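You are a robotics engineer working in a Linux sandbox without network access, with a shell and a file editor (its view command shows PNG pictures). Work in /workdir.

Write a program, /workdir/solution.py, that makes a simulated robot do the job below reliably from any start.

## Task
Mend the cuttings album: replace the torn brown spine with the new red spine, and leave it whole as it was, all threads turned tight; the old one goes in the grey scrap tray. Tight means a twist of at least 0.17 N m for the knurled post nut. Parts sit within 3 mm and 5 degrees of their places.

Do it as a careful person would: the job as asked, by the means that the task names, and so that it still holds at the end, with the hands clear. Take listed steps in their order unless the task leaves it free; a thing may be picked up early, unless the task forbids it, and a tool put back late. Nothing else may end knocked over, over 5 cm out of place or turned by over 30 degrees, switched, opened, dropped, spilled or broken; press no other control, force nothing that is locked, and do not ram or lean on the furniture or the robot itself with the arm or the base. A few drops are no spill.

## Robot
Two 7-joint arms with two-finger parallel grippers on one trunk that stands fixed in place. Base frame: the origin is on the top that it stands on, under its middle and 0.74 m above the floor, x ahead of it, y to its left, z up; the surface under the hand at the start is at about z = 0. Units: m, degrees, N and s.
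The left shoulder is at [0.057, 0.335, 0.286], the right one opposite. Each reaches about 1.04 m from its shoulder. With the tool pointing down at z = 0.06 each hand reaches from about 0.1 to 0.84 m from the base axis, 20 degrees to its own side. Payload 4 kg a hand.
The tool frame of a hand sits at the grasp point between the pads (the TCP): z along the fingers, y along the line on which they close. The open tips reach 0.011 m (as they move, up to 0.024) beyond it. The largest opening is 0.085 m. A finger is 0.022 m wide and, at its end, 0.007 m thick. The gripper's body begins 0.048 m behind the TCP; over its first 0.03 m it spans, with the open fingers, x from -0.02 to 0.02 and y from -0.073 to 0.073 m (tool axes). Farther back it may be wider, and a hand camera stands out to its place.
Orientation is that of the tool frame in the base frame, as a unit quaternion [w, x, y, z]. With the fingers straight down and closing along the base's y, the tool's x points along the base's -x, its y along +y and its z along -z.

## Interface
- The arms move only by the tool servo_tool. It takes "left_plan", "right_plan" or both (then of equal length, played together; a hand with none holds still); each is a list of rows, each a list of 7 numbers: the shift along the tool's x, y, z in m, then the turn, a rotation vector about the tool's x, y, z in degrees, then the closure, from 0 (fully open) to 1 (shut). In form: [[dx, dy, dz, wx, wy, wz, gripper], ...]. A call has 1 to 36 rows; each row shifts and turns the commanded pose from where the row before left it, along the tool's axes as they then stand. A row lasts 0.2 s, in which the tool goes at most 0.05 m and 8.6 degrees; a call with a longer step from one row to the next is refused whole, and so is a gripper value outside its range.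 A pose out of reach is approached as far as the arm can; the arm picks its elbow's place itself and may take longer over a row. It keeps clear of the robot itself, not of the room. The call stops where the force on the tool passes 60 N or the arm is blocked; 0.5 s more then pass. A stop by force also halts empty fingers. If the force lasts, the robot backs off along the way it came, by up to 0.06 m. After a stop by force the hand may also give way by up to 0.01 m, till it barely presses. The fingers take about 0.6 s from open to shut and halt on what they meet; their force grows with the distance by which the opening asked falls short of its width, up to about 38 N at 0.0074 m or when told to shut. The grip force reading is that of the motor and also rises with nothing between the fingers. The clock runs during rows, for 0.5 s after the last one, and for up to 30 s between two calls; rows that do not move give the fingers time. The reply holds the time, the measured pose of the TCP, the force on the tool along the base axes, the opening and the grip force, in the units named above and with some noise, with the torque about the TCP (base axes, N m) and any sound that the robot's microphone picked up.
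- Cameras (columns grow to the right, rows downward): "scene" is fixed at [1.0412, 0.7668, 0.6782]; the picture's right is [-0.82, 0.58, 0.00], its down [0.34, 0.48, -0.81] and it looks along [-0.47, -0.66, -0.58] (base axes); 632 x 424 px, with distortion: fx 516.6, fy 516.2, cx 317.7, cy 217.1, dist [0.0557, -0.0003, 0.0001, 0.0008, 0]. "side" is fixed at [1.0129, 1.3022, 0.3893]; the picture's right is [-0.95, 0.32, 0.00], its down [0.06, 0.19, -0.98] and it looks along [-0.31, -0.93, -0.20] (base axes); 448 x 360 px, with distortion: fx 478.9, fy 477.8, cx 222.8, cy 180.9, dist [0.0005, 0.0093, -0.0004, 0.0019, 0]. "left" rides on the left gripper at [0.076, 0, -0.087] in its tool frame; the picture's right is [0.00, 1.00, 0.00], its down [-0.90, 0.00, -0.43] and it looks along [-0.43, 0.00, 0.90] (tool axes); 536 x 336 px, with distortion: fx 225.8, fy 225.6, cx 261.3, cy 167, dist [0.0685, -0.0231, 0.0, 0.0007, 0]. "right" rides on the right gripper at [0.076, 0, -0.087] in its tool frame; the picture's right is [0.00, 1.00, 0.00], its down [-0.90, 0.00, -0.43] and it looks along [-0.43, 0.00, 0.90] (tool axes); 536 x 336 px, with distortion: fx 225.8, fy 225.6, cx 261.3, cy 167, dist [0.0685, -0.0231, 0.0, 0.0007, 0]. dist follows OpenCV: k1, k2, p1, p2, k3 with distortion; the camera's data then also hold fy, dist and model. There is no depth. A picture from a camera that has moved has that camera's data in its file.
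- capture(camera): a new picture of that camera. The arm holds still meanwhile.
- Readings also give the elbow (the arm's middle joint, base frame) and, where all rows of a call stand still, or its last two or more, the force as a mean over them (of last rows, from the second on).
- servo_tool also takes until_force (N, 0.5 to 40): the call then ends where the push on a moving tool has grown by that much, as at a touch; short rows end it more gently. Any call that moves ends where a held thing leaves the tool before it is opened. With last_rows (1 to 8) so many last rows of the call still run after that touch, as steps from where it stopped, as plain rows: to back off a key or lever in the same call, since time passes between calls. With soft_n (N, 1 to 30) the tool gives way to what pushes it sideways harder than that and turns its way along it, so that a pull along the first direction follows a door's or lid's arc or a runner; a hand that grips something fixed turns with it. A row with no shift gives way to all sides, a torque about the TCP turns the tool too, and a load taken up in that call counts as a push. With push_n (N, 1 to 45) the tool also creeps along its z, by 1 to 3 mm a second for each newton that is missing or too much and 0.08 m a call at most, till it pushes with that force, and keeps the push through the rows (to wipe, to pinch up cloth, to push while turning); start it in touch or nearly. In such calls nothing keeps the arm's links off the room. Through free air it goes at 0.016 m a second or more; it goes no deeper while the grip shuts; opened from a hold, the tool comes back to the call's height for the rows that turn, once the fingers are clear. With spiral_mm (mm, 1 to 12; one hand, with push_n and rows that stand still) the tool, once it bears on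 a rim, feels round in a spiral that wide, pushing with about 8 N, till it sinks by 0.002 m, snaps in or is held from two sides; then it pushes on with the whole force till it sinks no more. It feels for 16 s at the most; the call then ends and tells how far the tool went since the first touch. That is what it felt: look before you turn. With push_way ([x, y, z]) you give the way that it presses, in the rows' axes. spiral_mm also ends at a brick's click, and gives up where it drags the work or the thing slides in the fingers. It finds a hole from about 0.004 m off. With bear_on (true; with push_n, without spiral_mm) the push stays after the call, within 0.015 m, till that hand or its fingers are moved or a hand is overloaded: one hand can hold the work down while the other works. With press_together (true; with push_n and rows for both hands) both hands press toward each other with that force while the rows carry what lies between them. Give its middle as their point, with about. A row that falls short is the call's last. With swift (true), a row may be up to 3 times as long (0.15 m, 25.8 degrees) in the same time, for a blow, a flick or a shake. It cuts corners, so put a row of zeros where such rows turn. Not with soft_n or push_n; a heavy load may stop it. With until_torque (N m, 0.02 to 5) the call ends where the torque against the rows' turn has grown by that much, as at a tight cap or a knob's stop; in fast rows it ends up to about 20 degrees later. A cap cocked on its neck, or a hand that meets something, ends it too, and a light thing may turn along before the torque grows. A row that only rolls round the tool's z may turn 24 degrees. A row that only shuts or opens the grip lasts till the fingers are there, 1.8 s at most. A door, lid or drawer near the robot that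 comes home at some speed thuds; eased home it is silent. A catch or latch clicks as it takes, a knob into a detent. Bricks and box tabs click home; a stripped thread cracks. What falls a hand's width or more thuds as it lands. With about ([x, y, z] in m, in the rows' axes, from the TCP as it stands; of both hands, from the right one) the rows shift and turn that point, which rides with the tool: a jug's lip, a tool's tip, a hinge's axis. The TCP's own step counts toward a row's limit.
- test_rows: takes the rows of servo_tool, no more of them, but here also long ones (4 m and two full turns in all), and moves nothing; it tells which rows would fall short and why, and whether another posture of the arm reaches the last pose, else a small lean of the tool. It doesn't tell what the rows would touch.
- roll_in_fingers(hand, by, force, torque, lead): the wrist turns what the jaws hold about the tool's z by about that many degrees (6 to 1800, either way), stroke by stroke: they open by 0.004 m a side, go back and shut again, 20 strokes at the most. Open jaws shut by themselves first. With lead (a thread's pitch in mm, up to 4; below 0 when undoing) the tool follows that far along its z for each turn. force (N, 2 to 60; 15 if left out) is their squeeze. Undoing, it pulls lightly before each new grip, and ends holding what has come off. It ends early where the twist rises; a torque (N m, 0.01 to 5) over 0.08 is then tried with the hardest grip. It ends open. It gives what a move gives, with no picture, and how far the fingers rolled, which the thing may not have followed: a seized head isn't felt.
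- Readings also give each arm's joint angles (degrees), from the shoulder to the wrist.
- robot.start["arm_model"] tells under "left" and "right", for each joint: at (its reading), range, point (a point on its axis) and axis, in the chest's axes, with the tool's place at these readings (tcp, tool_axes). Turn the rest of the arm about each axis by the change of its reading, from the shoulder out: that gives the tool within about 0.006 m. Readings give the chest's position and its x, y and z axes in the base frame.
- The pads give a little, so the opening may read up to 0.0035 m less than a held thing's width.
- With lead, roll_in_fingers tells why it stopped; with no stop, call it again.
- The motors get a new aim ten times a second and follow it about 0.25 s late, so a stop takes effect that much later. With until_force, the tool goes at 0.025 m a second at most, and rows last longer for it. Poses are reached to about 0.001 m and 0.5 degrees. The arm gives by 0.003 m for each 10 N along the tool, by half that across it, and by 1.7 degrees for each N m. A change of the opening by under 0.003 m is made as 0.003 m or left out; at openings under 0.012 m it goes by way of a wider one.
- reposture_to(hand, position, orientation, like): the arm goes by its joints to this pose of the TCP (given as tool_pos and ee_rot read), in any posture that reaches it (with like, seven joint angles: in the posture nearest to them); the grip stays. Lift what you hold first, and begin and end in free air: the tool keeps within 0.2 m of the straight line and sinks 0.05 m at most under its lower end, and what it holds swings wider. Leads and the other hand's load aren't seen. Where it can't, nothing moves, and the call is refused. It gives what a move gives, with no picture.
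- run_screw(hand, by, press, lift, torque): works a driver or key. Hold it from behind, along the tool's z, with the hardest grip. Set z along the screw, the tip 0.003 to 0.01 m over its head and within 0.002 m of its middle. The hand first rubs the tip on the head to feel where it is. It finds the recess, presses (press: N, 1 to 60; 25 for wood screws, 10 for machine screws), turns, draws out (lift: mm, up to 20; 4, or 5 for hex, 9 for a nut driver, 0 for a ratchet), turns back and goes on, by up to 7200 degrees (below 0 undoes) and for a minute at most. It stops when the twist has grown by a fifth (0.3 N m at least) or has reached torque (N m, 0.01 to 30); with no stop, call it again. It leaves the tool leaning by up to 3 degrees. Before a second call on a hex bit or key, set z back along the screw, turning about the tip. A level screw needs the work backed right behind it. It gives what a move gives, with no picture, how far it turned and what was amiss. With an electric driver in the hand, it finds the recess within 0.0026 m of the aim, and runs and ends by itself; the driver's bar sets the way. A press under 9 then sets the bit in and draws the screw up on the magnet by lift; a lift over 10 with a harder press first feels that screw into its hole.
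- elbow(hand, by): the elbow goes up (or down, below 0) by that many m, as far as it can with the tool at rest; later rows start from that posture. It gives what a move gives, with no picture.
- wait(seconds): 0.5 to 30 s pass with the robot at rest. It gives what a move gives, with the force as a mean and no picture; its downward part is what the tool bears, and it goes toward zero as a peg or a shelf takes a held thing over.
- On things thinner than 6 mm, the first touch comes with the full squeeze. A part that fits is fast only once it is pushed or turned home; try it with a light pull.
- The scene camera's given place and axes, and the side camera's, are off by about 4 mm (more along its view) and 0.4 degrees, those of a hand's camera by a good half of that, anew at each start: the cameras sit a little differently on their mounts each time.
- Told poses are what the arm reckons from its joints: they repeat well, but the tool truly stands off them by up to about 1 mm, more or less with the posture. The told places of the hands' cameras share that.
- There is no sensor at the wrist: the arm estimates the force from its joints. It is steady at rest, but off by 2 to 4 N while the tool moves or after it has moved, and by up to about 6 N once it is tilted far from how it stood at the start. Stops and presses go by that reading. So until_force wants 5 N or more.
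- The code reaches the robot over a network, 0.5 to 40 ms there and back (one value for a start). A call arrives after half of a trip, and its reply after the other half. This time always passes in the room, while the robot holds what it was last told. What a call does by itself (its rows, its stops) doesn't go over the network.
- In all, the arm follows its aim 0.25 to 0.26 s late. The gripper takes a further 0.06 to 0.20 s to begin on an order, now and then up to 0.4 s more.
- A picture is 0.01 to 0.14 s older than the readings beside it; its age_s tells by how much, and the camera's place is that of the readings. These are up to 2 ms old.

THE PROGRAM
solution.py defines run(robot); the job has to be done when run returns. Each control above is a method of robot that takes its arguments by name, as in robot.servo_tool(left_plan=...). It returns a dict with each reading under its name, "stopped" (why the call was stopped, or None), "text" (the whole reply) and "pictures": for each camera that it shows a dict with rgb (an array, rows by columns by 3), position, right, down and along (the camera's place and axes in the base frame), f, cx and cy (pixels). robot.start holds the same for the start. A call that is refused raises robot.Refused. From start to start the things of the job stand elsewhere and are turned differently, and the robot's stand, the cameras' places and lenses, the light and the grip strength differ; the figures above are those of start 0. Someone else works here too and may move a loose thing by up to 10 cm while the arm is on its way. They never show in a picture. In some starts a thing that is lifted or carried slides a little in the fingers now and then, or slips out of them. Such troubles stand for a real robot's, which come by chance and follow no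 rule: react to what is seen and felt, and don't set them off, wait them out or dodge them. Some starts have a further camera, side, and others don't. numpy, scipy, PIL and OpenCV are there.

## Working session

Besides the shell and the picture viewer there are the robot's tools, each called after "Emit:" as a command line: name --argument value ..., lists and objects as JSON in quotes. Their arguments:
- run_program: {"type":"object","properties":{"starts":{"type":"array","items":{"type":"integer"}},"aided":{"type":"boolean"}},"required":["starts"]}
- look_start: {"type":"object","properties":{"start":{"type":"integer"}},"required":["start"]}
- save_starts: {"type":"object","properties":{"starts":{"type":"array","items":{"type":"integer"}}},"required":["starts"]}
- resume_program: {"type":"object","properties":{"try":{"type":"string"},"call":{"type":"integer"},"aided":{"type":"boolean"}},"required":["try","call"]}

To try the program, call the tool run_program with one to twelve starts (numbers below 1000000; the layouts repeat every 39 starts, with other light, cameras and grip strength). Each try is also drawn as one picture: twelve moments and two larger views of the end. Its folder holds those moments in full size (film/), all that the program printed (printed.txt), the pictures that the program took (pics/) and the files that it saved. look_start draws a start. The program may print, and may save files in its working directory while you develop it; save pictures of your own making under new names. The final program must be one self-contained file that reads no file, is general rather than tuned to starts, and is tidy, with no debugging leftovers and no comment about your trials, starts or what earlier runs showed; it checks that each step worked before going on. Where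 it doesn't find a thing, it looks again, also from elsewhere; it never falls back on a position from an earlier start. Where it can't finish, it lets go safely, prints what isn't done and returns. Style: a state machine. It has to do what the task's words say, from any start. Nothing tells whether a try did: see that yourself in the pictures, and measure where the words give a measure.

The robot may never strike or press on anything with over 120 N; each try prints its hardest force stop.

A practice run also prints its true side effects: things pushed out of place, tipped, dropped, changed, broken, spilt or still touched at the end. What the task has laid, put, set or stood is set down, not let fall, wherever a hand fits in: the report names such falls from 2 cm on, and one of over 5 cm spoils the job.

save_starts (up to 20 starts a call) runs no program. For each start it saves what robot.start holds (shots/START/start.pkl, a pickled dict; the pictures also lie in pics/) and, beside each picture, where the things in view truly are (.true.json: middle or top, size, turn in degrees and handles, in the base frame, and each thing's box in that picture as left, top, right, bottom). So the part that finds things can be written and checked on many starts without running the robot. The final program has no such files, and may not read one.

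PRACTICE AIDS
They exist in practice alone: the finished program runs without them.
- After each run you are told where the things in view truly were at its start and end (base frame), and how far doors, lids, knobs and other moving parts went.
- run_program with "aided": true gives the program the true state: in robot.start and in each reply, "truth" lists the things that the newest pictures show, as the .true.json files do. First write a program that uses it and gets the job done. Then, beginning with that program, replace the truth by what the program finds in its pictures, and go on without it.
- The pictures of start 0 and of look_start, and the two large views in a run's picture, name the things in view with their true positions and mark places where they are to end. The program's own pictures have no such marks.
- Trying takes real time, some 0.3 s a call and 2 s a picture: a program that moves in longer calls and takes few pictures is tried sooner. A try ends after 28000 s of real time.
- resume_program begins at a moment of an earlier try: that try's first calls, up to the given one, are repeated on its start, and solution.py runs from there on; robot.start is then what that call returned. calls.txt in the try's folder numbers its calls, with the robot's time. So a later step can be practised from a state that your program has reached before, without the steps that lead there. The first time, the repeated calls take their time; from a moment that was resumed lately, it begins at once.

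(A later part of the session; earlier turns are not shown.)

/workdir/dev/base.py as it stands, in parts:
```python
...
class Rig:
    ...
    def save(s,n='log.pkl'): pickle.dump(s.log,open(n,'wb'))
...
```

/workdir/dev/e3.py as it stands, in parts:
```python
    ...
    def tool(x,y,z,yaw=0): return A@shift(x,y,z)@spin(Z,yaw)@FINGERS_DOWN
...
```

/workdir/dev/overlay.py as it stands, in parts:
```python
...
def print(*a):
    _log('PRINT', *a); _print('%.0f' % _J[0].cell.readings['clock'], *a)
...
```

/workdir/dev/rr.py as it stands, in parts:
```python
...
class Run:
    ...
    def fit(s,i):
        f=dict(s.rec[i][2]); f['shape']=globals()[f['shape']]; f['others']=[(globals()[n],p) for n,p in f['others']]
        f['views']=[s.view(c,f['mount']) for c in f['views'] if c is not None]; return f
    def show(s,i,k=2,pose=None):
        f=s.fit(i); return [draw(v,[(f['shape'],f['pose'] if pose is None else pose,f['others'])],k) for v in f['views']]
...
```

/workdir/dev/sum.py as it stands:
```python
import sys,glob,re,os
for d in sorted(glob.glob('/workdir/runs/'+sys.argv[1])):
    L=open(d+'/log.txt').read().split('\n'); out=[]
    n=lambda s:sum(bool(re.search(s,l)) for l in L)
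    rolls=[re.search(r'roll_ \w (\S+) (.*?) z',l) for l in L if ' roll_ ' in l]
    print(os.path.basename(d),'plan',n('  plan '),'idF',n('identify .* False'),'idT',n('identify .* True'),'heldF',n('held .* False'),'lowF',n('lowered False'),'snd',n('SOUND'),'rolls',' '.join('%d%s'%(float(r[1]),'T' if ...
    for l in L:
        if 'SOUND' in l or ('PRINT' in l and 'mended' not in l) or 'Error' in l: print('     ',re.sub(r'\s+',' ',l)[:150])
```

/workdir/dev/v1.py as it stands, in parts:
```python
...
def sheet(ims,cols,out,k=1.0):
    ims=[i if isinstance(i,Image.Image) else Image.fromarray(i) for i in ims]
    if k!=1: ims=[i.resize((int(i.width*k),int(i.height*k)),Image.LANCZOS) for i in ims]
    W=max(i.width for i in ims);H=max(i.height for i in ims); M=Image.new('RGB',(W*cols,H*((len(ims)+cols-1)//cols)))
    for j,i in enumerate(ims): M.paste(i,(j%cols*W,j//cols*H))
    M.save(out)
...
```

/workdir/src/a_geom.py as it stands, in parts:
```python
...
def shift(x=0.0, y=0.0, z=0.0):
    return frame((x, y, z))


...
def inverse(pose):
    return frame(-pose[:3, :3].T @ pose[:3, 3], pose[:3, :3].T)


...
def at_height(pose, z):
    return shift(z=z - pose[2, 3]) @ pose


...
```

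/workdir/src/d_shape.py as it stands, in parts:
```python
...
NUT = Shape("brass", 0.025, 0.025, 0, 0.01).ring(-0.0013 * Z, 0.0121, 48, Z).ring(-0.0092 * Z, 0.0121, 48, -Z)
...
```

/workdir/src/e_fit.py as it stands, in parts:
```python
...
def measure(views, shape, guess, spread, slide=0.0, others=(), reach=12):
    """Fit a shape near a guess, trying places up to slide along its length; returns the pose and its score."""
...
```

```bash
cd /workdir; python3 dev/sum.py '028*'; grep -a -n 'DO_UP_NUTS' runs/028_start192/log.txt; awk '$1>940 && $1<1130' runs/028_start192/log.txt | cut -c1-170 | head -120
```

```text
028_start158 plan 11 idF 0 idT 5 heldF 0 lowF 0 snd 0 rolls -940 -720 -360o -761 -720 -540o 300 810 795T 300 820 810T
028_start159 plan 11 idF 0 idT 5 heldF 0 lowF 0 snd 0 rolls -751 -720 -540o -930 -720 -360o 300 800 810T 300 800 866 274T
028_start167 plan 11 idF 0 idT 5 heldF 0 lowF 0 snd 0 rolls -930 -720 -360o -741 -720 -540o 300 800 810T 300 790 811T
028_start170 plan 11 idF 0 idT 4 heldF 0 lowF 0 snd 0 rolls -741 -720 -540o -781 -720 -540o 300 810 810T 300 850 784T
028_start174 plan 11 idF 0 idT 5 heldF 0 lowF 0 snd 0 rolls -741 -720 -540o -761 -710 -540o 300 810 810T 300 800 810T
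028_start175 plan 10 idF 0 idT 5 heldF 0 lowF 0 snd 0 rolls -781 -720 -540o -771 -720 -540o 300 840 759T 300 830 890 119T
028_start178 plan 10 idF 0 idT 5 heldF 0 lowF 0 snd 0 rolls -950 -720 -360o -750 -720 -540o 300 810 784T 300 810 810T
028_start179 plan 12 idF 0 idT 5 heldF 0 lowF 0 snd 0 rolls -741 -710 -540o -751 -720 -540o 300 790 835T 300 820 810T
028_start181 plan 10 idF 0 idT 5 heldF 0 lowF 1 snd 0 rolls -760 -710 -540o -751 -720 -540o 300 820 706 41T 300 800 721 41T
028_start186 plan 10 idF 0 idT 5 heldF 0 lowF 1 snd 0 rolls -930 -710 -370o -930 -720 -360o 300 800 810T 300 800 810T
028_start188 plan 10 idF 0 idT 4 heldF 0 lowF 0 snd 0 rolls -741 -720 -540o -731 -720 -540o 300 810 809T 300 800 866 58T
028_start192 plan 13 idF 0 idT 8 heldF 0 lowF 1 snd 0 rolls -751 -720 -540o -741 -720 -540o 300 810 785T 300 810 810T
      1034.4 #491 PRINT Trouble while turning the post nuts tight: the post nut cannot be lined up with the album.
169: 796.5 #401 DO_UP_NUTS
265:1071.4 #530 DO_UP_NUTS
 989.1 #437    roll_ l 785.0 the twist at the wrist rose to the torque asked for z79.1 w36.4 F [-0.2, 0.4, -1.0] J3,7 -8 25
 991.5 #440    fit232 album loose 1.00 d -0.1 0.6 -0.3 y-0.2 p0.0 r0.0
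 991.5 #440    fit233 nut tight 0.80 d -0.7 -0.5 -0.0 y0.0 p0.0 r0.0
 991.5 #440    fit234 nut tight 0.61 d -2.4 1.4 -0.0 y0.0 p0.0 r0.0
 991.5 #440    fit235 nut tight 0.80 d 4.3 -0.5 0.0 y0.0 p0.0 r0.0
 991.5 #440    fit236 nut tight 0.62 d 2.5 -3.6 -0.0 y0.0 p0.0 r0.0
 991.5 #440    fit237 nut tight 0.80 d -0.7 4.5 0.0 y0.0 p0.0 r0.0
 991.5 #440   plan post nut left (90, 0, 0)
 996.4 #445    fit240 album loose 1.00 d -0.2 -1.0 -0.2 y-0.0 p0.0 r0.0
 996.4 #445    fit241 nut park 0.87 d 0.2 -0.3 -0.0 y0.0 p0.0 r0.0
1005.0 #452   around post nut -0.5 -0.3 -0.2 y-0.0 p0.2 r0.2
1011.3 #456    fit244 nut hand 0.88 d -0.0 0.2 0.2 y0.0 p0.0 r0.0
1011.3 #456    fit245 nut hand 0.10 d -0.0 0.0 0.0 y0.0 p0.0 r0.0
1011.3 #456    fit246 nut hand 0.91 d -0.1 -1.4 -1.0 y0.0 p0.0 r0.0
1011.3 #456   held post nut True -1.1 0.1 -10.9 y-90.0 p0.0 r0.0 w23.9
1016.5 #463    fit249 nut hand 0.99 d 0.0 0.4 0.3 y0.0 p0.0 r0.0
1016.5 #463   held post nut True -0.8 0.1 -10.6 y-90.0 p0.0 r0.0 w23.9
1016.5 #463    fit250 album loose 0.97 d 0.6 1.3 0.1 y-1.2 p0.0 r0.0
1020.9 #470    fit253 nut hand 0.89 d -0.0 1.1 1.0 y0.0 p0.0 r0.0
1020.9 #470    fit254 nut hand 0.28 d 0.1 -0.0 -0.0 y0.0 p0.0 r0.0
1020.9 #470    fit255 nut hand 0.93 d -0.2 -1.2 -0.9 y0.0 p0.0 r0.0
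1020.9 #470   held post nut True -2.0 0.3 -6.5 y-90.0 p0.0 r0.0 w23.9
1020.9 #470    fit256 album loose 0.65 d -0.3 -0.4 -0.0 y-1.4 p0.0 r0.0
1020.9 #470    fit257 album loose 0.52 d -4.8 -0.1 -0.2 y-1.2 p0.0 r0.0
1020.9 #470    fit258 album loose 0.58 d 4.2 -1.1 0.2 y-1.5 p0.0 r0.0
1020.9 #470    fit259 album loose 0.57 d -0.3 -1.4 0.0 y-1.5 p0.0 r0.0
1020.9 #470    fit260 album loose 0.54 d -0.6 -0.1 0.0 y-1.5 p0.0 r0.0
1025.3 #477    fit263 nut hand 0.73 d 0.1 0.2 0.3 y0.0 p0.0 r0.0
1025.3 #477    fit264 nut hand 0.29 d -0.1 -0.5 -0.2 y0.0 p0.0 r0.0
1025.3 #477    fit265 nut hand 0.62 d -0.2 -0.9 -0.6 y0.0 p0.0 r0.0
1025.3 #477   held post nut True -1.8 0.2 -6.2 y-90.0 p0.0 r0.0 w23.9
1025.3 #477    fit266 album loose 0.59 d -0.1 -0.0 0.0 y-0.2 p0.0 r0.0
1025.3 #477    fit267 album loose 0.33 d -4.6 -0.1 -0.2 y-0.0 p0.0 r0.0
1025.3 #477    fit268 album loose 0.59 d 4.4 -0.1 0.2 y-0.4 p0.0 r0.0
1025.3 #477    fit269 album loose 0.67 d -0.1 0.0 0.1 y-0.1 p0.0 r0.0
1025.3 #477    fit270 album loose 0.58 d -0.0 0.4 0.0 y-0.1 p0.0 r0.0
1029.8 #484    fit273 nut hand 0.92 d 0.1 -0.0 0.1 y0.0 p0.0 r0.0
1029.8 #484   held post nut True -1.8 0.2 -6.2 y-90.0 p0.0 r0.0 w23.9
1029.8 #484    fit274 album loose 0.76 d 1.3 0.8 0.1 y-1.0 p0.0 r0.0
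1029.8 #484    fit275 album loose 0.50 d -2.9 2.9 -0.0 y-0.6 p0.0 r0.0
1029.8 #484    fit276 album loose 0.25 d -0.4 0.0 -0.0 y0.2 p0.0 r0.0
1029.8 #484    fit277 album loose 0.69 d 1.4 -1.5 0.0 y-1.0 p0.0 r0.0
1029.8 #484    fit278 album loose 0.60 d 1.3 -0.8 0.1 y-1.0 p0.0 r0.0
1034.4 #491    fit281 nut hand 0.72 d -0.0 0.1 0.1 y0.0 p0.0 r0.0
1034.4 #491    fit282 nut hand 0.30 d -0.0 -0.8 -0.4 y0.0 p0.0 r0.0
1034.4 #491    fit283 nut hand 0.43 d -0.2 -0.3 -0.2 y0.0 p0.0 r0.0
1034.4 #491   held post nut True -1.7 0.2 -6.1 y-90.0 p0.0 r0.0 w23.9
1034.4 #491    fit284 album loose 0.67 d -1.0 0.5 0.0 y-0.6 p0.0 r0.0
1034.4 #491    fit285 album loose 0.40 d -5.2 0.5 -0.2 y-0.2 p0.0 r0.0
1034.4 #491    fit286 album loose 0.64 d 3.5 0.6 0.2 y-0.8 p0.0 r0.0
1034.4 #491    fit287 album loose 0.71 d -0.8 -1.0 -0.0 y-0.6 p0.0 r0.0
1034.4 #491    fit288 album loose 0.59 d -1.1 0.3 0.0 y-0.7 p0.0 r0.0
1034.4 #491 PRINT Trouble while turning the post nuts tight: the post nut cannot be lined up with the album.
1034.4 #491 RECOVER
1040.0 #499    fit291 nut hand 0.81 d 0.0 0.0 0.0 y0.0 p0.0 r0.0
1040.0 #499    fit292 nut hand 0.26 d 0.1 -0.3 -0.2 y0.0 p0.0 r0.0
1040.0 #499    fit293 nut hand 0.56 d 0.1 -1.1 -0.7 y0.0 p0.0 r0.0
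1040.0 #499   held post nut True -1.7 0.2 -6.1 y-90.0 p0.0 r0.0 w23.9
1040.0 #499    fit294 album loose 0.06 d -0.9 -0.1 -0.0 y-0.1 p0.0 r0.0
1040.0 #499    fit295 album loose 0.06 d -0.8 -0.1 -0.0 y0.1 p0.0 r0.0
1040.0 #499    fit296 album loose 0.06 d -0.6 -0.0 -0.0 y0.1 p0.0 r0.0
1040.0 #499    fit297 album loose 0.10 d -0.9 0.7 -0.0 y-0.3 p0.0 r0.0
1040.0 #499    fit298 album loose 0.06 d 0.4 -0.5 0.0 y-0.4 p0.0 r0.0
1040.0 #499    fit299 album loose 0.11 d -21.0 0.4 0.0 y-0.4 p0.0 r0.0
1040.0 #499    fit300 album loose 1.00 d 4.5 0.1 0.1 y-0.0 p0.0 r0.0
1040.0 #499   identify album True loose 527.1 -5.7 0.0 y54.0 p0.0 r0.0 cpu10
1044.9 #505    fit303 nut hand 0.72 d -0.1 0.0 -0.0 y0.0 p0.0 r0.0
1044.9 #505    fit304 nut hand 0.11 d 0.1 0.1 0.1 y0.0 p0.0 r0.0
1044.9 #505    fit305 nut hand 0.28 d 0.3 0.2 0.1 y0.0 p0.0 r0.0
1044.9 #505   held post nut True -1.7 0.2 -6.1 y-90.0 p0.0 r0.0 w23.9
1044.9 #505    fit306 album loose 0.98 d -0.4 -0.1 0.1 y-0.0 p0.0 r0.0
1046.9 #507    servo l  stopped in row 3 (left hand): the force on the tool changed by as much z55.7 w23.9 F [-0.4, 0.8, 0.2] J3,7 -4 -14
1048.3 #508    servo l  stopped in row 5 (left hand): the force on the tool changed by as much z55.7 w23.9 F [0.0, 0.6, 0.1] J3,7 -4 -14
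1048.3 #508   lowered False -0.5 -0.1 7.6 y-0.1 p0.0 r0.1
1049.5 #509    servo l  stopped in row 3 (left hand): the force on the tool changed by as much z55.7 w23.9 F [-0.3, 0.8, 0.6] J3,7 -4 -14
1049.5 #509   release post nut lost
1060.7 #520    fit311 album loose 1.00 d 0.2 0.3 0.0 y-0.0 p0.0 r0.0
1060.7 #520   identify album True loose 526.9 -5.8 0.0 y54.0 p0.0 r0.0 cpu10
1071.4 #530    fit316 nut lost 0.48 d 0.2 -0.1 -2.2 y-0.0 p-0.1 r0.3
1071.4 #530    fit317 nut lost 0.35 d -0.5 -0.0 -0.6 y0.0 p0.0 r0.0
1071.4 #530    fit318 nut lost 1.00 d -0.3 4.7 -0.3 y0.0 p-0.5 r-0.3
1071.4 #530   identify post nut True park 395.3 -15.5 41.7 y54.0 p-0.5 r-0.3 cpu10
1071.4 #530 DO_UP_NUTS
1071.4 #530   plan post nut left (105, 0, 0)
1077.0 #535    fit321 album loose 1.00 d -0.2 -0.1 -0.2 y-0.0 p0.0 r0.0
1077.0 #535    fit322 nut park 0.91 d 0.1 -0.1 0.0 y0.0 p0.0 r0.0
1084.6 #541   around post nut -0.2 -0.5 -1.1 y0.3 p-0.1 r0.0
1090.7 #545    fit325 nut hand 0.83 d 0.5 -0.4 -0.3 y0.0 p0.0 r0.0
1090.7 #545    fit326 nut hand 0.84 d -0.0 1.7 1.2 y0.0 p0.0 r0.0
1090.7 #545    fit327 nut hand 0.35 d 0.0 -0.0 -0.0 y0.0 p0.0 r0.0
1090.7 #545   held post nut True -0.1 -0.4 -14.3 y-105.0 p0.0 r0.0 w24.7
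1095.7 #552    fit330 nut hand 1.00 d -0.1 -0.0 0.2 y0.0 p0.0 r0.0
1095.7 #552   held post nut True -0.1 -0.4 -14.1 y-105.0 p0.0 r0.0 w24.7
1095.7 #552    fit331 album loose 0.99 d -0.2 -0.1 0.1 y-0.1 p0.0 r0.0
1100.4 #557    servo l  stopped in row 5 (left hand): the force on the tool changed by as much z83.8 w24.7 F [0.0, 0.1, 0.9] J3,7 10 -16
1100.4 #557   lowered True 0.5 -0.2 0.7 y0.3 p-0.1 r-0.3
1121.5 #558    roll_ l 300.0  z83.4 w37.7 F [-0.5, 1.0, -0.7] J3,7 -26 82
```

```bash
cd /workdir; cat > tmp/c1.py <<'EOF'
exec(open('/workdir/dev/rr.py').read())
r=Run('028_start192')
for k,c,t in r.rec:
    if k=='truth' and 430<c<525:
        print(c,[(x['name'][:11],np.round(np.array(x.get('centre',[0,0,0]))*1e3).astype(int).tolist(),x.get('yaw',x.get('turn'))) for x in t if any(s in x['name'] for s in('block','nut'))])
print([x for x in t if 'block' in x['name']])
ims=[r.show(i,1)[0] for i in (250,256,269,274,287,294)]
sheet(ims,3,'tmp/c1.png') if False else None
W=np.vstack([np.hstack([np.array(i) for i in ims[:3]]),np.hstack([np.array(i) for i in ims[3:]])]); Image.fromarray(W.astype(np.uint8)).save('tmp/c1.png')
EOF
python3 tmp/c1.py; awk '$1>=456 && $1<=499' runs/028_start192/moves.txt | cut -c1-200
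```

```text
440 [('green album', [546, -4, 30], 82.0), ('knurled pos', [506, -86, 37], 66.0), ('knurled pos', [622, 62, 59], -39.0)]
445 [('green album', [546, -4, 30], 82.0), ('knurled pos', [506, -86, 37], 66.0), ('knurled pos', [622, 62, 59], -39.0)]
456 [('green album', [546, -4, 30], 82.0), ('knurled pos', [506, -86, 78], 66.0), ('knurled pos', [622, 62, 59], -39.0)]
463 [('green album', [545, -1, 30], 81.0), ('knurled pos', [598, -88, 68], 67.0), ('knurled pos', [622, 62, 59], -40.0)]
470 [('green album', [542, 0, 30], 79.0), ('knurled pos', [593, -86, 65], 66.0), ('knurled pos', [621, 61, 59], -42.0)]
477 [('green album', [542, 0, 30], 79.0), ('knurled pos', [592, -86, 64], 64.0), ('knurled pos', [621, 61, 59], -42.0)]
484 [('green album', [539, 3, 30], 78.0), ('knurled pos', [588, -84, 64], 65.0), ('knurled pos', [619, 63, 59], -43.0)]
491 [('green album', [537, 3, 30], 78.0), ('knurled pos', [585, -84, 64], 63.0), ('knurled pos', [617, 62, 59], -43.0)]
499 [('green album', [474, 33, 30], 54.0), ('knurled pos', [484, -71, 71], 63.0), ('knurled pos', [571, 55, 59], -67.0)]
505 [('green album', [474, 33, 30], 54.0), ('knurled pos', [396, -15, 71], 39.0), ('knurled pos', [571, 55, 59], -67.0)]
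514 [('green album', [474, 33, 30], 54.0), ('knurled pos', [396, -16, 37], 39.0), ('knurled pos', [571, 55, 59], -67.0)]
520 [('green album', [474, 33, 30], 54.0), ('knurled pos', [396, -16, 37], 39.0), ('knurled pos', [571, 55, 59], -67.0)]
457 1012.5 servo l n3 | 600.2 -86.5 96.3 y172.2 p-0.1 r0.2 | e -0.2 -0.5 0.4 y-0.3 p-0.1 r-0.2 | J [ 38  63   3  40  -3  77 -28] el [0.36 0.1  0.48] F [-1.8, -0.1, -2.2] w23.9 ["left joints allow a tu
458 1013.2 servo l n1 | 601.6 -86.8 86.1 y171.9 p0.5 r-0.0 | e 1.3 -0.4 -1.2 y0.0 p0.5 r0.0 | J [ 38  63   3  41  -3  75 -28] el [0.36 0.1  0.47] F [-1.3, 1.0, -1.3] w23.9 ["left joints allow a turn a
459 1013.9 servo l n1 | 599.8 -86.7 84.4 y171.7 p-0.1 r-0.4 | e -0.5 -0.2 0.5 y0.2 p-0.1 r0.4 | J [ 39  64   3  40  -3  76 -28] el [0.36 0.1  0.47] F [-0.2, 0.9, -0.5] w23.9 ["left joints allow a turn
460 1014.8 servo l n1 | 600.6 -87.2 85.6 y172.1 p-0.2 r0.1 | e 0.3 0.2 -0.7 y-0.2 p-0.2 r-0.1 | J [ 38  64   3  40  -3  76 -28] el [0.36 0.1  0.47] F [-0.5, 0.6, -0.8] w23.9 ["left joints allow a turn
461 1015.5 servo l n1 | 600.2 -86.5 82.9 y171.9 p-0.1 r-1.6 | e -0.2 -0.5 2.0 y0.0 p-0.1 r1.6 | J [ 39  65   4  38  -2  78 -29] el [0.36 0.09 0.46] F [0.1, 0.7, -2.8] w23.9 ["left joints allow a turn 
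462 1016.5 servo l n1 | 599.6 -87.7 86.1 y171.7 p0.1 r1.0 | e -0.6 0.8 -1.2 y0.2 p0.1 r-1.0 | J [ 38  63   3  42  -3  75 -28] el [0.36 0.1  0.48] F [-2.1, 0.7, -0.2] w23.9 ["left joints allow a turn a
464 1017.2 servo l n1 | 597.8 -85.5 85.6 y170.8 p0.2 r0.4 | e -0.1 -0.6 0.5 y-0.2 p0.2 r-0.4 | J [ 38  63   3  42  -3  75 -27] el [0.36 0.1  0.48] F [-1.8, 0.7, 0.0] w23.9 ["left joints allow a turn a
465 1018.0 servo l n1 | 599.6 -85.8 85.1 y170.9 p0.2 r0.4 | e 1.7 -0.6 -0.5 y-0.3 p0.2 r-0.4 | J [ 38  63   3  42  -3  75 -27] el [0.36 0.1  0.47] F [-0.4, -1.8, -1.2] w23.9 ["left joints allow a turn
466 1018.7 servo l n1 | 597.0 -86.4 83.5 y170.2 p0.1 r-0.2 | e -0.7 0.5 1.1 y0.4 p0.1 r0.2 | J [ 39  63   3  42  -2  75 -27] el [0.36 0.1  0.47] F [0.5, 0.3, -2.5] w23.9 ["left joints allow a turn abo
467 1019.4 servo l n1 | 597.6 -86.2 85.8 y170.8 p-0.3 r0.3 | e -0.2 0.2 -1.2 y-0.2 p-0.3 r-0.3 | J [ 38  63   3  41  -3  76 -27] el [0.36 0.1  0.47] F [-0.6, 0.1, 0.6] w23.9 ["left joints allow a turn
468 1020.1 servo l n1 | 597.6 -86.4 84.4 y170.8 p0.1 r-0.1 | e -0.1 0.4 0.2 y-0.2 p0.1 r0.1 | J [ 39  63   3  42  -2  75 -28] el [0.36 0.1  0.48] F [-0.8, -0.1, -1.1] w23.9 ["left joints allow a turn 
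469 1020.9 servo l n1 | 597.2 -86.3 84.8 y170.2 p0.3 r-0.0 | e -0.5 0.3 -0.2 y0.4 p0.3 r0.0 | J [ 39  63   3  42  -2  75 -27] el [0.36 0.1  0.48] F [0.6, -2.2, -1.8] w23.9 ["left joints allow a turn a
471 1021.7 servo l n1 | 595.4 -84.1 84.6 y169.4 p-0.4 r-0.1 | e -0.1 -1.6 0.2 y-0.2 p-0.4 r0.1 | J [ 38  63   2  42  -2  75 -26] el [0.36 0.1  0.48] F [-0.8, -0.4, -1.5] w23.9 ["left joints allow a tu
472 1022.4 servo l n1 | 595.3 -86.7 81.5 y169.3 p0.1 r-0.0 | e 0.3 1.0 -1.0 y-0.1 p0.1 r0.0 | J [ 39  63   3  43  -2  74 -26] el [0.36 0.1  0.48] F [-1.8, 0.6, 2.6] w23.9 ["left joints allow a turn ab
473 1023.2 servo l n1 | 595.3 -86.4 81.5 y169.3 p0.1 r0.1 | e 0.2 0.7 -1.0 y-0.1 p0.1 r-0.1 | J [ 38  63   2  43  -2  74 -26] el [0.36 0.1  0.48] F [-0.3, -1.0, 1.6] w23.9 ["left joints allow a turn a
474 1023.9 servo l n1 | 595.4 -86.3 81.5 y169.2 p0.0 r0.0 | e 0.3 0.6 -1.0 y0.0 p0.0 r0.0 | J [ 38  63   2  43  -2  74 -26] el [0.36 0.1  0.48] F [0.0, -2.8, 3.0] w23.9 ["left joints allow a turn abou
475 1024.6 servo l n1 | 595.4 -86.3 81.5 y169.2 p0.1 r0.1 | e 0.3 0.6 -1.0 y0.0 p0.1 r-0.1 | J [ 38  63   2  43  -2  74 -26] el [0.36 0.1  0.48] F [-0.6, -2.4, 4.1] w23.9 ["left joints allow a turn ab
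476 1025.3 servo l n1 | 595.4 -86.2 81.5 y169.2 p0.1 r0.1 | e 0.3 0.5 -1.0 y0.0 p0.1 r-0.1 | J [ 38  63   2  43  -2  74 -26] el [0.36 0.1  0.48] F [0.1, -3.5, 5.1] w23.9 ["left joints allow a turn abo
478 1026.2 servo l n1 | 592.1 -83.8 81.4 y169.3 p0.2 r0.1 | e 1.5 -1.4 0.1 y-0.2 p0.2 r-0.1 | J [ 39  62   2  45  -2  73 -26] el [0.35 0.1  0.48] F [4.2, -3.6, 3.1] w23.9 ["left joints allow a turn ab
479 1026.9 servo l n1 | 591.9 -83.9 81.4 y168.9 p0.0 r0.0 | e 1.3 -1.3 -1.2 y0.3 p0.0 r0.0 | J [ 39  62   2  44  -2  74 -26] el [0.36 0.1  0.48] F [4.9, -1.6, 5.2] w23.9 ["left joints allow a turn abo
480 1027.6 servo l n1 | 591.7 -83.9 81.4 y169.6 p0.3 r-0.1 | e 1.1 -1.3 -1.2 y-0.4 p0.3 r0.1 | J [ 39  62   3  45  -2  73 -26] el [0.35 0.1  0.48] F [7.3, -0.8, 6.4] w23.9 ["left joints allow a turn a
481 1028.4 servo l n1 | 591.2 -84.1 81.4 y169.2 p0.1 r-0.2 | e 0.6 -1.0 -1.2 y-0.1 p0.1 r0.2 | J [ 39  62   3  44  -2  73 -26] el [0.35 0.1  0.48] F [7.9, -0.1, 7.2] w23.9 ["left joints allow a turn a
482 1029.1 servo l n1 | 591.1 -84.3 81.4 y169.0 p-0.3 r-0.2 | e 0.6 -0.8 -1.2 y0.2 p-0.3 r0.2 | J [ 39  63   2  44  -2  74 -26] el [0.36 0.1  0.48] F [6.3, 2.5, 9.0] w23.9 ["left joints allow a turn a
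483 1029.8 servo l n1 | 590.9 -84.2 81.4 y169.3 p0.4 r0.1 | e 0.4 -0.8 -1.2 y-0.2 p0.4 r-0.1 | J [ 39  62   2  45  -2  73 -26] el [0.35 0.1  0.48] F [8.1, 2.7, 10.4] w23.9 ["left joints allow a turn a
485 1030.7 servo l n1 | 588.5 -84.9 81.4 y168.0 p-0.2 r0.1 | e 0.2 1.6 0.0 y0.3 p-0.2 r-0.1 | J [ 39  62   2  45  -2  73 -25] el [0.35 0.1  0.48] F [7.5, 0.8, 11.0] w23.9 ["left joints allow a turn ab
486 1031.4 servo l n1 | 588.3 -84.9 81.4 y168.3 p0.1 r0.1 | e 0.0 1.6 -1.2 y-0.1 p0.1 r-0.1 | J [ 39  62   2  46  -2  73 -25] el [0.35 0.1  0.48] F [7.1, 0.6, 13.2] w23.9 ["left joints allow a turn ab
487 1032.1 servo l n1 | 588.3 -84.8 81.4 y168.3 p0.1 r0.2 | e 0.0 1.5 -1.2 y-0.1 p0.1 r-0.2 | J [ 39  62   2  46  -2  72 -25] el [0.35 0.1  0.49] F [7.2, -1.0, 13.7] w23.9 ["left joints allow a turn a
488 1032.8 servo l n1 | 588.3 -84.8 81.4 y167.9 p0.0 r0.0 | e 0.0 1.5 -1.2 y0.3 p0.0 r0.0 | J [ 39  62   2  45  -2  73 -25] el [0.35 0.1  0.48] F [6.7, -2.1, 14.4] w23.9 ["left joints allow a turn abo
489 1033.6 servo l n1 | 588.2 -84.5 81.3 y168.4 p0.4 r0.4 | e -0.1 1.3 -1.1 y-0.2 p0.4 r-0.4 | J [ 39  61   2  46  -2  72 -25] el [0.35 0.1  0.49] F [7.7, -4.3, 15.5] w23.9 ["left joints allow a turn 
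490 1034.4 servo l n1 | 588.4 -84.6 81.2 y168.0 p-0.1 r0.1 | e 0.1 1.3 -1.0 y0.3 p-0.1 r-0.1 | J [ 39  62   2  45  -2  73 -25] el [0.35 0.1  0.48] F [7.9, -6.0, 15.0] w23.9 ["left joints allow a turn 
492 1035.2 servo l n1 | 586.5 -83.5 81.1 y168.1 p-0.5 r-0.1 | e -2.1 -0.7 7.0 y-0.1 p-0.4 r0.2 | J [ 39  62   2  45  -2  74 -25] el [0.35 0.1  0.48] F [6.0, -4.6, 7.7] w23.9 ["left joints allow a turn
493 1036.4 servo l n3 | 486.0 -67.7 81.2 y167.6 p-0.9 r-0.7 | e -2.8 -4.1 6.9 y0.0 p-0.9 r0.7 | J [ 44  50   2  72  -2  59 -30] el [0.3  0.11 0.56] F [4.1, -0.3, -0.6] w23.9 ["left joints allow a turn
494 1037.1 servo l n1 | 485.9 -71.6 87.1 y167.7 p-0.4 r-0.1 | e -2.1 -0.2 1.0 y-0.1 p-0.4 r0.1 | J [ 44  49   2  72  -2  59 -30] el [0.29 0.11 0.56] F [-0.2, 1.0, -1.3] w23.9 ["left joints allow a tur
495 1037.8 servo l n1 | 488.2 -72.3 88.4 y167.7 p-0.2 r0.0 | e 0.3 -0.0 -0.3 y-0.1 p-0.2 r-0.0 | J [ 44  49   2  72  -2  59 -30] el [0.29 0.11 0.56] F [-0.5, 0.9, -1.0] w23.9 ["left joints allow a tur
496 1038.5 servo l n1 | 488.1 -72.2 88.5 y167.3 p0.5 r0.1 | e 0.2 -0.1 -0.4 y0.4 p0.5 r-0.1 | J [ 44  49   2  73  -1  58 -30] el [0.29 0.11 0.56] F [-0.3, 1.1, -0.5] w23.9 ["left joints allow a turn a
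497 1039.3 servo l n1 | 488.0 -72.8 87.8 y167.7 p-0.2 r0.0 | e 0.2 0.5 0.3 y-0.1 p-0.2 r-0.0 | J [ 44  49   2  72  -2  59 -30] el [0.29 0.11 0.56] F [-0.5, 0.3, -0.3] w23.9 ["left joints allow a turn 
498 1040.0 servo l n1 | 487.5 -72.0 87.9 y167.7 p-0.2 r0.0 | e -0.4 -0.2 0.2 y-0.1 p-0.2 r-0.0 | J [ 44  49   2  72  -2  59 -30] el [0.29 0.11 0.56] F [-0.4, 0.2, -0.6] w23.9 ["left joints allow a turTraceback (most recent call last):
  File "/workdir/tmp/c1.py", line 6, in <module>
    print([x for x in t if 'block' in x['name']])
                                      ~^^^^^^^^
TypeError: string indices must be integers, not 'str'
```

```bash
cd /workdir; cat > tmp/c2.py <<'EOF'
import glob,re,numpy as np,os
R=[]
for d in sorted(glob.glob('runs/02[08]_start*')+glob.glob('runs/016_start*')):
    if not os.path.exists(d+'/moves.txt'): continue
    for l in open(d+'/moves.txt',errors='ignore'):
        m=re.match(r'(\d+) (\S+) servo (\w) n(\d+) \| (\S+) (\S+) (\S+) y(\S+) p(\S+) r(\S+) \| e (\S+) (\S+) (\S+).* F \[(.*?)\] w(\S+)',l)
        if m and m[4]=='1' and 'stopped' not in l and 70<float(m[7])<140:
            F=[float(x) for x in m[14].split(',')]; R.append((*F,float(m[7]),float(m[9]),float(m[10]),float(m[15]),os.path.basename(d),int(m[1]),np.linalg.norm([float(m[i]) for i in(11,12,13)])))
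A=np.array([r[:7] for r in R]); print(len(A))
for nm,v in(('Fz',A[:,2]),('Fxy',np.hypot(A[:,0],A[:,1])),('F',np.linalg.norm(A[:,:3],axis=1)),('err',[r[-1] for r in R])): print(nm,np.round(np.percentile(v,[0,1,50,90,99,99.5,100]),1))
import collections
big=collections.defaultdict(list)
for r in R:
    if np.linalg.norm(r[:3])>5.5: big[r[7]].append((r[8],r[:3],r[3],r[6]))
for k,v in big.items(): print(k,len(v),v[:4])
EOF
python3 tmp/c2.py | cut -c1-260
```

```text
7599
Fz [-6.  -4.3 -0.5  1.   2.2  2.5 15.5]
Fxy [0.  0.1 1.2 2.3 3.6 3.9 9.9]
F [ 0.   0.4  1.8  3.2  4.9  5.5 18. ]
err [0.  0.1 0.7 1.2 1.7 1.9 7.3]
020_start104 1 [(348, (-0.7, 3.7, -4.2), 96.2, 17.9)]
020_start114 7 [(185, (-1.7, -3.0, -4.6), 96.9, 18.0), (189, (1.1, -3.5, -4.4), 96.8, 18.0), (190, (1.3, -3.7, -4.9), 95.7, 18.0), (191, (1.4, -3.2, -5.2), 96.7, 18.0)]
020_start77 6 [(365, (3.1, 0.8, -5.1), 96.7, 17.9), (369, (2.3, 0.9, -5.1), 88.4, 17.9), (372, (2.5, 1.2, -5.1), 88.9, 17.9), (374, (2.2, 1.3, -6.0), 91.6, 17.9)]
020_start92 3 [(492, (-3.2, 0.0, 5.6), 84.1, 23.9), (493, (-2.1, -0.2, 5.1), 84.1, 23.9), (510, (-2.8, 2.6, -4.4), 85.0, 23.9)]
028_start175 1 [(333, (0.9, 0.3, -5.8), 89.7, 18.0)]
028_start186 3 [(178, (0.8, 1.1, -5.8), 99.9, 17.9), (184, (2.9, 1.5, -5.4), 99.8, 17.9), (452, (5.2, 5.0, -4.1), 86.4, 23.9)]
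028_start192 14 [(476, (0.1, -3.5, 5.1), 81.5, 23.9), (478, (4.2, -3.6, 3.1), 81.4, 23.9), (479, (4.9, -1.6, 5.2), 81.4, 23.9), (480, (7.3, -0.8, 6.4), 81.4, 23.9)]
```

```bash
cd /workdir; cat > tmp/b5.py <<'EOF'
exec(open('/workdir/dev/rr.py').read())
# in-hand nut fits from the seized pose with several slides; error relative to album, in tool axes
OUT=[]
ds=[d for d in sorted(glob.glob('/workdir/runs/0*_start*')) if os.path.exists(d+'/rec.pkl') and int(os.path.basename(d)[:3])>=16]
for d in ds[int(sys.argv[1])::2]:
    r=Run(os.path.basename(d)); T={c:t for k,c,t in r.rec if k=='truth'}; L=open(d+'/log.txt',errors='ignore').read().split('\n')
    on=False; seized=None; around=None; armed=False; new=int(os.path.basename(d)[:3])>=28
    for j,l in enumerate(L):
        if 'DO_UP_NUTS' in l: on=True
        if not on: continue
        m=re.search(r'around post nut (\S+) (\S+)',l)
        if m: armed=True; seized=None; around=np.array([float(m[1]),float(m[2]),0])/1e3*(not new); last=None
        if 'DROP' in l or 'release' in l or 'PRINT' in l: armed=False
        m=re.search(r'#(\d+)    fit(\d+) nut hand',l)
        if m and armed and int(m[1])!=last and int(m[1]) in T:
            c=last=int(m[1]); f=r.fit(int(m[2])); tool=r.v[c]['tool']
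            al=[x[2]['pose'] for x in r.rec if x[0]=='fit' and x[1]==c and x[2]['shape']=='ALBUM' and x[2]['score']>.8]
            tt={t['name']:t for t in T[c] if 'centre' in t}; ns=[t for t in T[c] if 'nut' in t['name']]
            if seized is None:
                off=-f['guess'][:3,:3]@around; seized=inverse(tool)@shift(*tool[:3,0]*(tool[:3,0]@off))@f['guess']
            p=(tool@seized)[:3,3]
            if not(al and ns and 'brass clamp bar' in tt): continue
            t=min(ns,key=lambda t:np.linalg.norm(t['centre']-p)); bar=np.array(tt['brass clamp bar']['centre'])
            if not(np.linalg.norm((p-al[-1][:3,3])[:2])<.09 and abs(bar[2]-.05)<.002): continue
            err=lambda p:((p-at_height(al[-1],0)[:3,3])-(np.array(t['centre'])+[0,0,.005]-[bar[0],bar[1],0]))@tool[:3,:3]*1e3
            row=dict(run=os.path.basename(d),call=c,none=err(p))
            for nm,pr in(('1/1',(.001,.001)),('.5/1',(.0005,.001)),('.3/2',(.0003,.002))):
                row[nm]=[]
                for s in(0,.003,.006):
                    P,sc=measure(f['views'],NUT,tool@seized@shift(z=-s),[pr[0],pr[0],pr[1],0,0,0],0,f['others'],9); row[nm].append((sc,err(P[:3,3])))
            OUT.append(row)
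pickle.dump(OUT,open(f'/workdir/tmp/b5_{sys.argv[1]}.pkl','wb'))
EOF
python3 tmp/b5.py 0 & python3 tmp/b5.py 1; wait
cat > tmp/b5s.py <<'EOF'
import pickle,numpy as np
R=sum((pickle.load(open(f'/workdir/tmp/b5_{i}.pkl','rb')) for i in(0,1)),[]); print(len(R))
def rep(n,E):
    E=np.array(E); print('%-14s'%n,'x mean %.2f sd %.2f max %.1f | y sd %.2f max %.1f | z mean %.2f sd %.2f min %.1f max %.1f'%(E[:,0].mean(),E[:,0].std(),abs(E[:,0]).max(),E[:,1].std(),abs(E[:,1]).max(),E[:,2].mean(),E[:,2].std(),E[:,2].min(),E[:,2].max()), 'n(|x|>2)',(abs(E[:,0])>2).sum())
rep('none',[r['none'] for r in R])
for k in('1/1','.5/1','.3/2'):
    for h in(0.02,.05,.1,.2,9):
        E=[]
        for r in R:
            b=None;least=.5
            for sc,e in r[k]:
                if sc>least:
                    b=e;least=sc+h
                    if sc>.9: break
            E.append(r['none'] if b is None else b)
        rep(f'{k} h{h}',E)
for r in R:
    if abs(r['none'][2])>2.5: print(r['run'],r['call'],np.round(r['none'],1),[(round(s,2),np.round(e[[0,2]],1).tolist()) for s,e in r['1/1']])
EOF
python3 tmp/b5s.py
```

```text
270
none           x mean 0.14 sd 1.03 max 4.5 | y sd 0.67 max 2.4 | z mean -0.03 sd 0.58 min -2.1 max 2.0 n(|x|>2) 11
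1/1 h0.02      x mean 0.34 sd 0.91 max 3.5 | y sd 0.69 max 2.1 | z mean 0.12 sd 0.85 min -1.6 max 5.5 n(|x|>2) 8
1/1 h0.05      x mean 0.35 sd 0.90 max 3.5 | y sd 0.69 max 2.1 | z mean 0.09 sd 0.82 min -1.6 max 5.5 n(|x|>2) 8
1/1 h0.1       x mean 0.35 sd 0.90 max 3.5 | y sd 0.69 max 2.1 | z mean 0.09 sd 0.82 min -1.6 max 5.5 n(|x|>2) 8
1/1 h0.2       x mean 0.35 sd 0.90 max 3.5 | y sd 0.69 max 2.1 | z mean 0.09 sd 0.82 min -1.6 max 5.5 n(|x|>2) 8
1/1 h9         x mean 0.35 sd 0.90 max 3.5 | y sd 0.69 max 2.1 | z mean 0.09 sd 0.82 min -1.6 max 5.5 n(|x|>2) 8
.5/1 h0.02     x mean 0.22 sd 1.00 max 4.4 | y sd 0.67 max 2.2 | z mean 0.25 sd 1.04 min -1.3 max 7.5 n(|x|>2) 10
.5/1 h0.05     x mean 0.23 sd 1.00 max 4.4 | y sd 0.67 max 2.2 | z mean 0.24 sd 1.01 min -1.3 max 7.5 n(|x|>2) 10
.5/1 h0.1      x mean 0.23 sd 0.99 max 4.3 | y sd 0.67 max 2.2 | z mean 0.21 sd 0.88 min -1.3 max 5.5 n(|x|>2) 10
.5/1 h0.2      x mean 0.23 sd 0.99 max 4.3 | y sd 0.67 max 2.2 | z mean 0.19 sd 0.82 min -1.3 max 5.5 n(|x|>2) 9
.5/1 h9        x mean 0.23 sd 0.99 max 4.3 | y sd 0.67 max 2.2 | z mean 0.19 sd 0.82 min -1.3 max 5.5 n(|x|>2) 9
.3/2 h0.02     x mean 0.16 sd 1.02 max 4.4 | y sd 0.67 max 2.4 | z mean 0.40 sd 1.10 min -2.1 max 6.9 n(|x|>2) 11
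.3/2 h0.05     x mean 0.16 sd 1.02 max 4.4 | y sd 0.67 max 2.4 | z mean 0.40 sd 1.10 min -2.1 max 6.9 n(|x|>2) 11
.3/2 h0.1      x mean 0.16 sd 1.02 max 4.4 | y sd 0.67 max 2.4 | z mean 0.39 sd 1.10 min -2.1 max 6.9 n(|x|>2) 11
.3/2 h0.2      x mean 0.16 sd 1.02 max 4.4 | y sd 0.67 max 2.4 | z mean 0.39 sd 1.10 min -2.1 max 6.9 n(|x|>2) 11
.3/2 h9        x mean 0.16 sd 1.02 max 4.4 | y sd 0.67 max 2.4 | z mean 0.39 sd 1.10 min -2.1 max 6.9 n(|x|>2) 11
```

```bash
cd /workdir; cat >> tmp/b5s.py <<'EOF'
print()
for r in R:
    if abs(r['none'][0])>1.8 or abs(r['1/1'][0][1][0])>1.8 or abs(r['1/1'][0][1][2])>2: print(r['run'],r['call'],np.round(r['none'],1),[(round(s,2),np.round(e[[0,2]],1).tolist()) for s,e in r['1/1']])
import collections
by=collections.defaultdict(list)
for r in R: by[r['run']].append((r['none'][0],r['1/1'][0][1][0]))
print([(k[-6:],np.round(np.mean(v,0),1).tolist()) for k,v in by.items()])
EOF
python3 tmp/b5s.py | tail -n +18 | sed 's/np.float64//g'
```

```text
019_start41 855 [-1.9  0.3 -0.1] [((0.94), [-1.2, 0.1]), ((0.97), [-2.4, 2.5]), ((0.41), [-2.2, 5.7])]
021_start142 701 [1.5 0.3 0.3] [((0.98), [2.1, 0.6]), ((0.98), [0.8, 2.7]), ((0.29), [1.6, 6.3])]
021_start142 707 [ 1.3  0.  -0.1] [((0.97), [1.9, 0.2]), ((0.98), [0.6, 2.2]), ((0.3), [1.4, 5.9])]
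021_start142 800 [ 2.2 -0.7 -1. ] [((1.0), [2.3, -1.0]), ((1.0), [1.0, 0.9]), ((0.25), [2.3, 5.0])]
021_start151 681 [-1.   1.3  1.4] [((1.0), [-2.1, 0.7]), ((0.26), [-1.1, 4.3]), ((0.3), [-0.9, 7.5])]
019_start72 760 [ 2.2 -0.1 -0.3] [((0.97), [1.4, -0.8]), ((0.35), [2.4, 2.8]), ((0.34), [2.1, 5.7])]
019_start72 766 [ 2.5 -0.2 -0.1] [((0.98), [1.7, -0.6]), ((0.43), [2.6, 3.0]), ((0.21), [2.8, 6.1])]
019_start72 777 [ 1.8 -0.6  0.4] [((0.99), [1.1, -0.1]), ((0.45), [2.0, 3.5]), ((0.19), [2.1, 6.6])]
019_start72 782 [1.8 0.1 0.1] [((0.99), [1.1, -0.4]), ((0.42), [2.2, 3.3]), ((0.28), [1.5, 5.9])]
020_start78 405 [ 1.6  0.2 -0.3] [((1.0), [1.8, -0.2]), ((1.0), [0.5, 1.9]), ((0.34), [1.6, 5.7])]
020_start92 481 [-2.3  0.2  0.8] [((0.83), [-0.9, 1.7]), ((0.81), [-1.9, 4.0]), ((0.81), [-3.2, 6.0])]
020_start92 487 [-2.3  0.3  0.1] [((0.84), [-1.0, 1.0]), ((0.82), [-2.0, 3.2]), ((0.82), [-3.3, 5.3])]
020_start92 494 [-2.6  0.1  0.6] [((0.85), [-1.1, 1.5]), ((0.83), [-2.3, 3.8]), ((0.83), [-3.6, 5.8])]
020_start92 508 [-3.   0.2  0.3] [((0.83), [-1.5, 1.3]), ((0.83), [-2.8, 3.4]), ((0.83), [-4.0, 5.5])]
020_start92 514 [-4.5 -0.3  1.6] [((0.25), [-4.4, 1.7]), ((0.84), [-3.5, 5.1]), ((0.83), [-4.8, 7.2])]
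020_start92 520 [-4.4 -0.9  1.6] [((0.41), [-4.8, 1.2]), ((0.83), [-3.4, 5.1]), ((0.8), [-4.8, 7.1])]
020_start92 527 [-4.4 -0.6  2. ] [((0.33), [-4.5, 1.9]), ((0.81), [-3.3, 5.5]), ((0.79), [-4.6, 7.6])]
020_start92 534 [-4.1 -1.1  1.8] [((0.41), [-3.8, 2.1]), ((0.8), [-3.2, 5.3]), ((0.78), [-4.4, 7.4])]
021_start140 551 [ 1.2 -0.8 -2.1] [((0.96), [2.0, -1.6]), ((0.95), [0.7, 0.5]), ((0.69), [0.2, 3.2])]
021_start147 788 [ 1.7  0.2 -0.3] [((1.0), [1.9, -0.4]), ((1.0), [0.6, 1.8]), ((0.28), [1.6, 5.6])]
021_start147 805 [ 1.7 -0.2 -0.1] [((1.0), [1.8, -0.2]), ((1.0), [0.5, 1.9]), ((0.23), [1.9, 6.0])]
[('tart40', [0.9, 0.9]), ('tart46', [0.2, 0.0]), ('tart49', [0.2, 0.5]), ('tart52', [-0.4, -0.4]), ('tart54', [0.8, 0.8]), ('tart56', [0.9, 1.0]), ('tart59', [0.5, 0.9]), ('tart63', [0.1, 0.2]), ('tart74', [-0.2, -0.1]), ('tart41', [-1.5, -0.8]), ('tart65', [-0.6, -0.1]), ('tart68', [0.4, 0.6]), ('art101', [0.2, 0.3]), ('art108', [0.1, 0.6]), ('art111', [0.3, 0.2]), ('art114', [-0.1, 0.4]), ('tart77', [0.6, 0.7]), ('tart80', [0.4, 0.9]), ('art120', [0.5, 0.3]), ('art125', [0.4, 0.4]), ('art132', [-1.1, -1.0]), ('art139', [0.8, 1.0]), ('art142', [1.4, 1.8]), ('art151', [0.2, 0.1]), ('art158', [0.4, 0.4]), ('art167', [0.5, 0.7]), ('art174', [0.4, 0.6]), ('art178', [0.4, 0.2]), ('art181', [-0.5, 0.0]), ('art188', [0.1, 0.1]), ('tart42', [0.1, 0.4]), ('tart47', [0.3, 0.6]), ('tart51', [-0.5, -0.3]), ('tart53', [-0.5, 0.1]), ('tart55', [0.8, 0.8]), ('tart58', [-0.7, -0.1]), ('tart60', [-0.3, -0.2]), ('tart67', [0.3, 0.3]), ('tart70', [-0.8, -0.5]), ('tart75', [0.5, 0.5]), ('tart48', [0.6, 0.8]), ('tart56', [-0.2, 0.7]), ('tart61', [0.6, 0.7]), ('tart64', [-1.0, -0.5]), ('tart66', [-0.1, 0.0]), ('tart72', [1.7, 1.3]), ('art104', [-0.5, -0.3]), ('art109', [0.8, 0.9]), ('art112', [0.3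, 0.9]), ('tart76', [1.2, 1.1]), ('tart78', [0.3, 0.6]), ('tart92', [-2.4, -1.8]), ('art122', [-0.4, -0.2]), ('art128', [0.6, 0.9]), ('art140', [0.8, 1.4]), ('art147', [1.2, 1.3]), ('art153', [0.4, 0.6]), ('art159', [0.3, 0.3]), ('art170', [0.1, 0.5]), ('art175', [-0.1, 0.7]), ('art179', [0.1, 0.4]), ('art186', [0.1, 0.3]), ('art192', [1.2, 0.9])]
```

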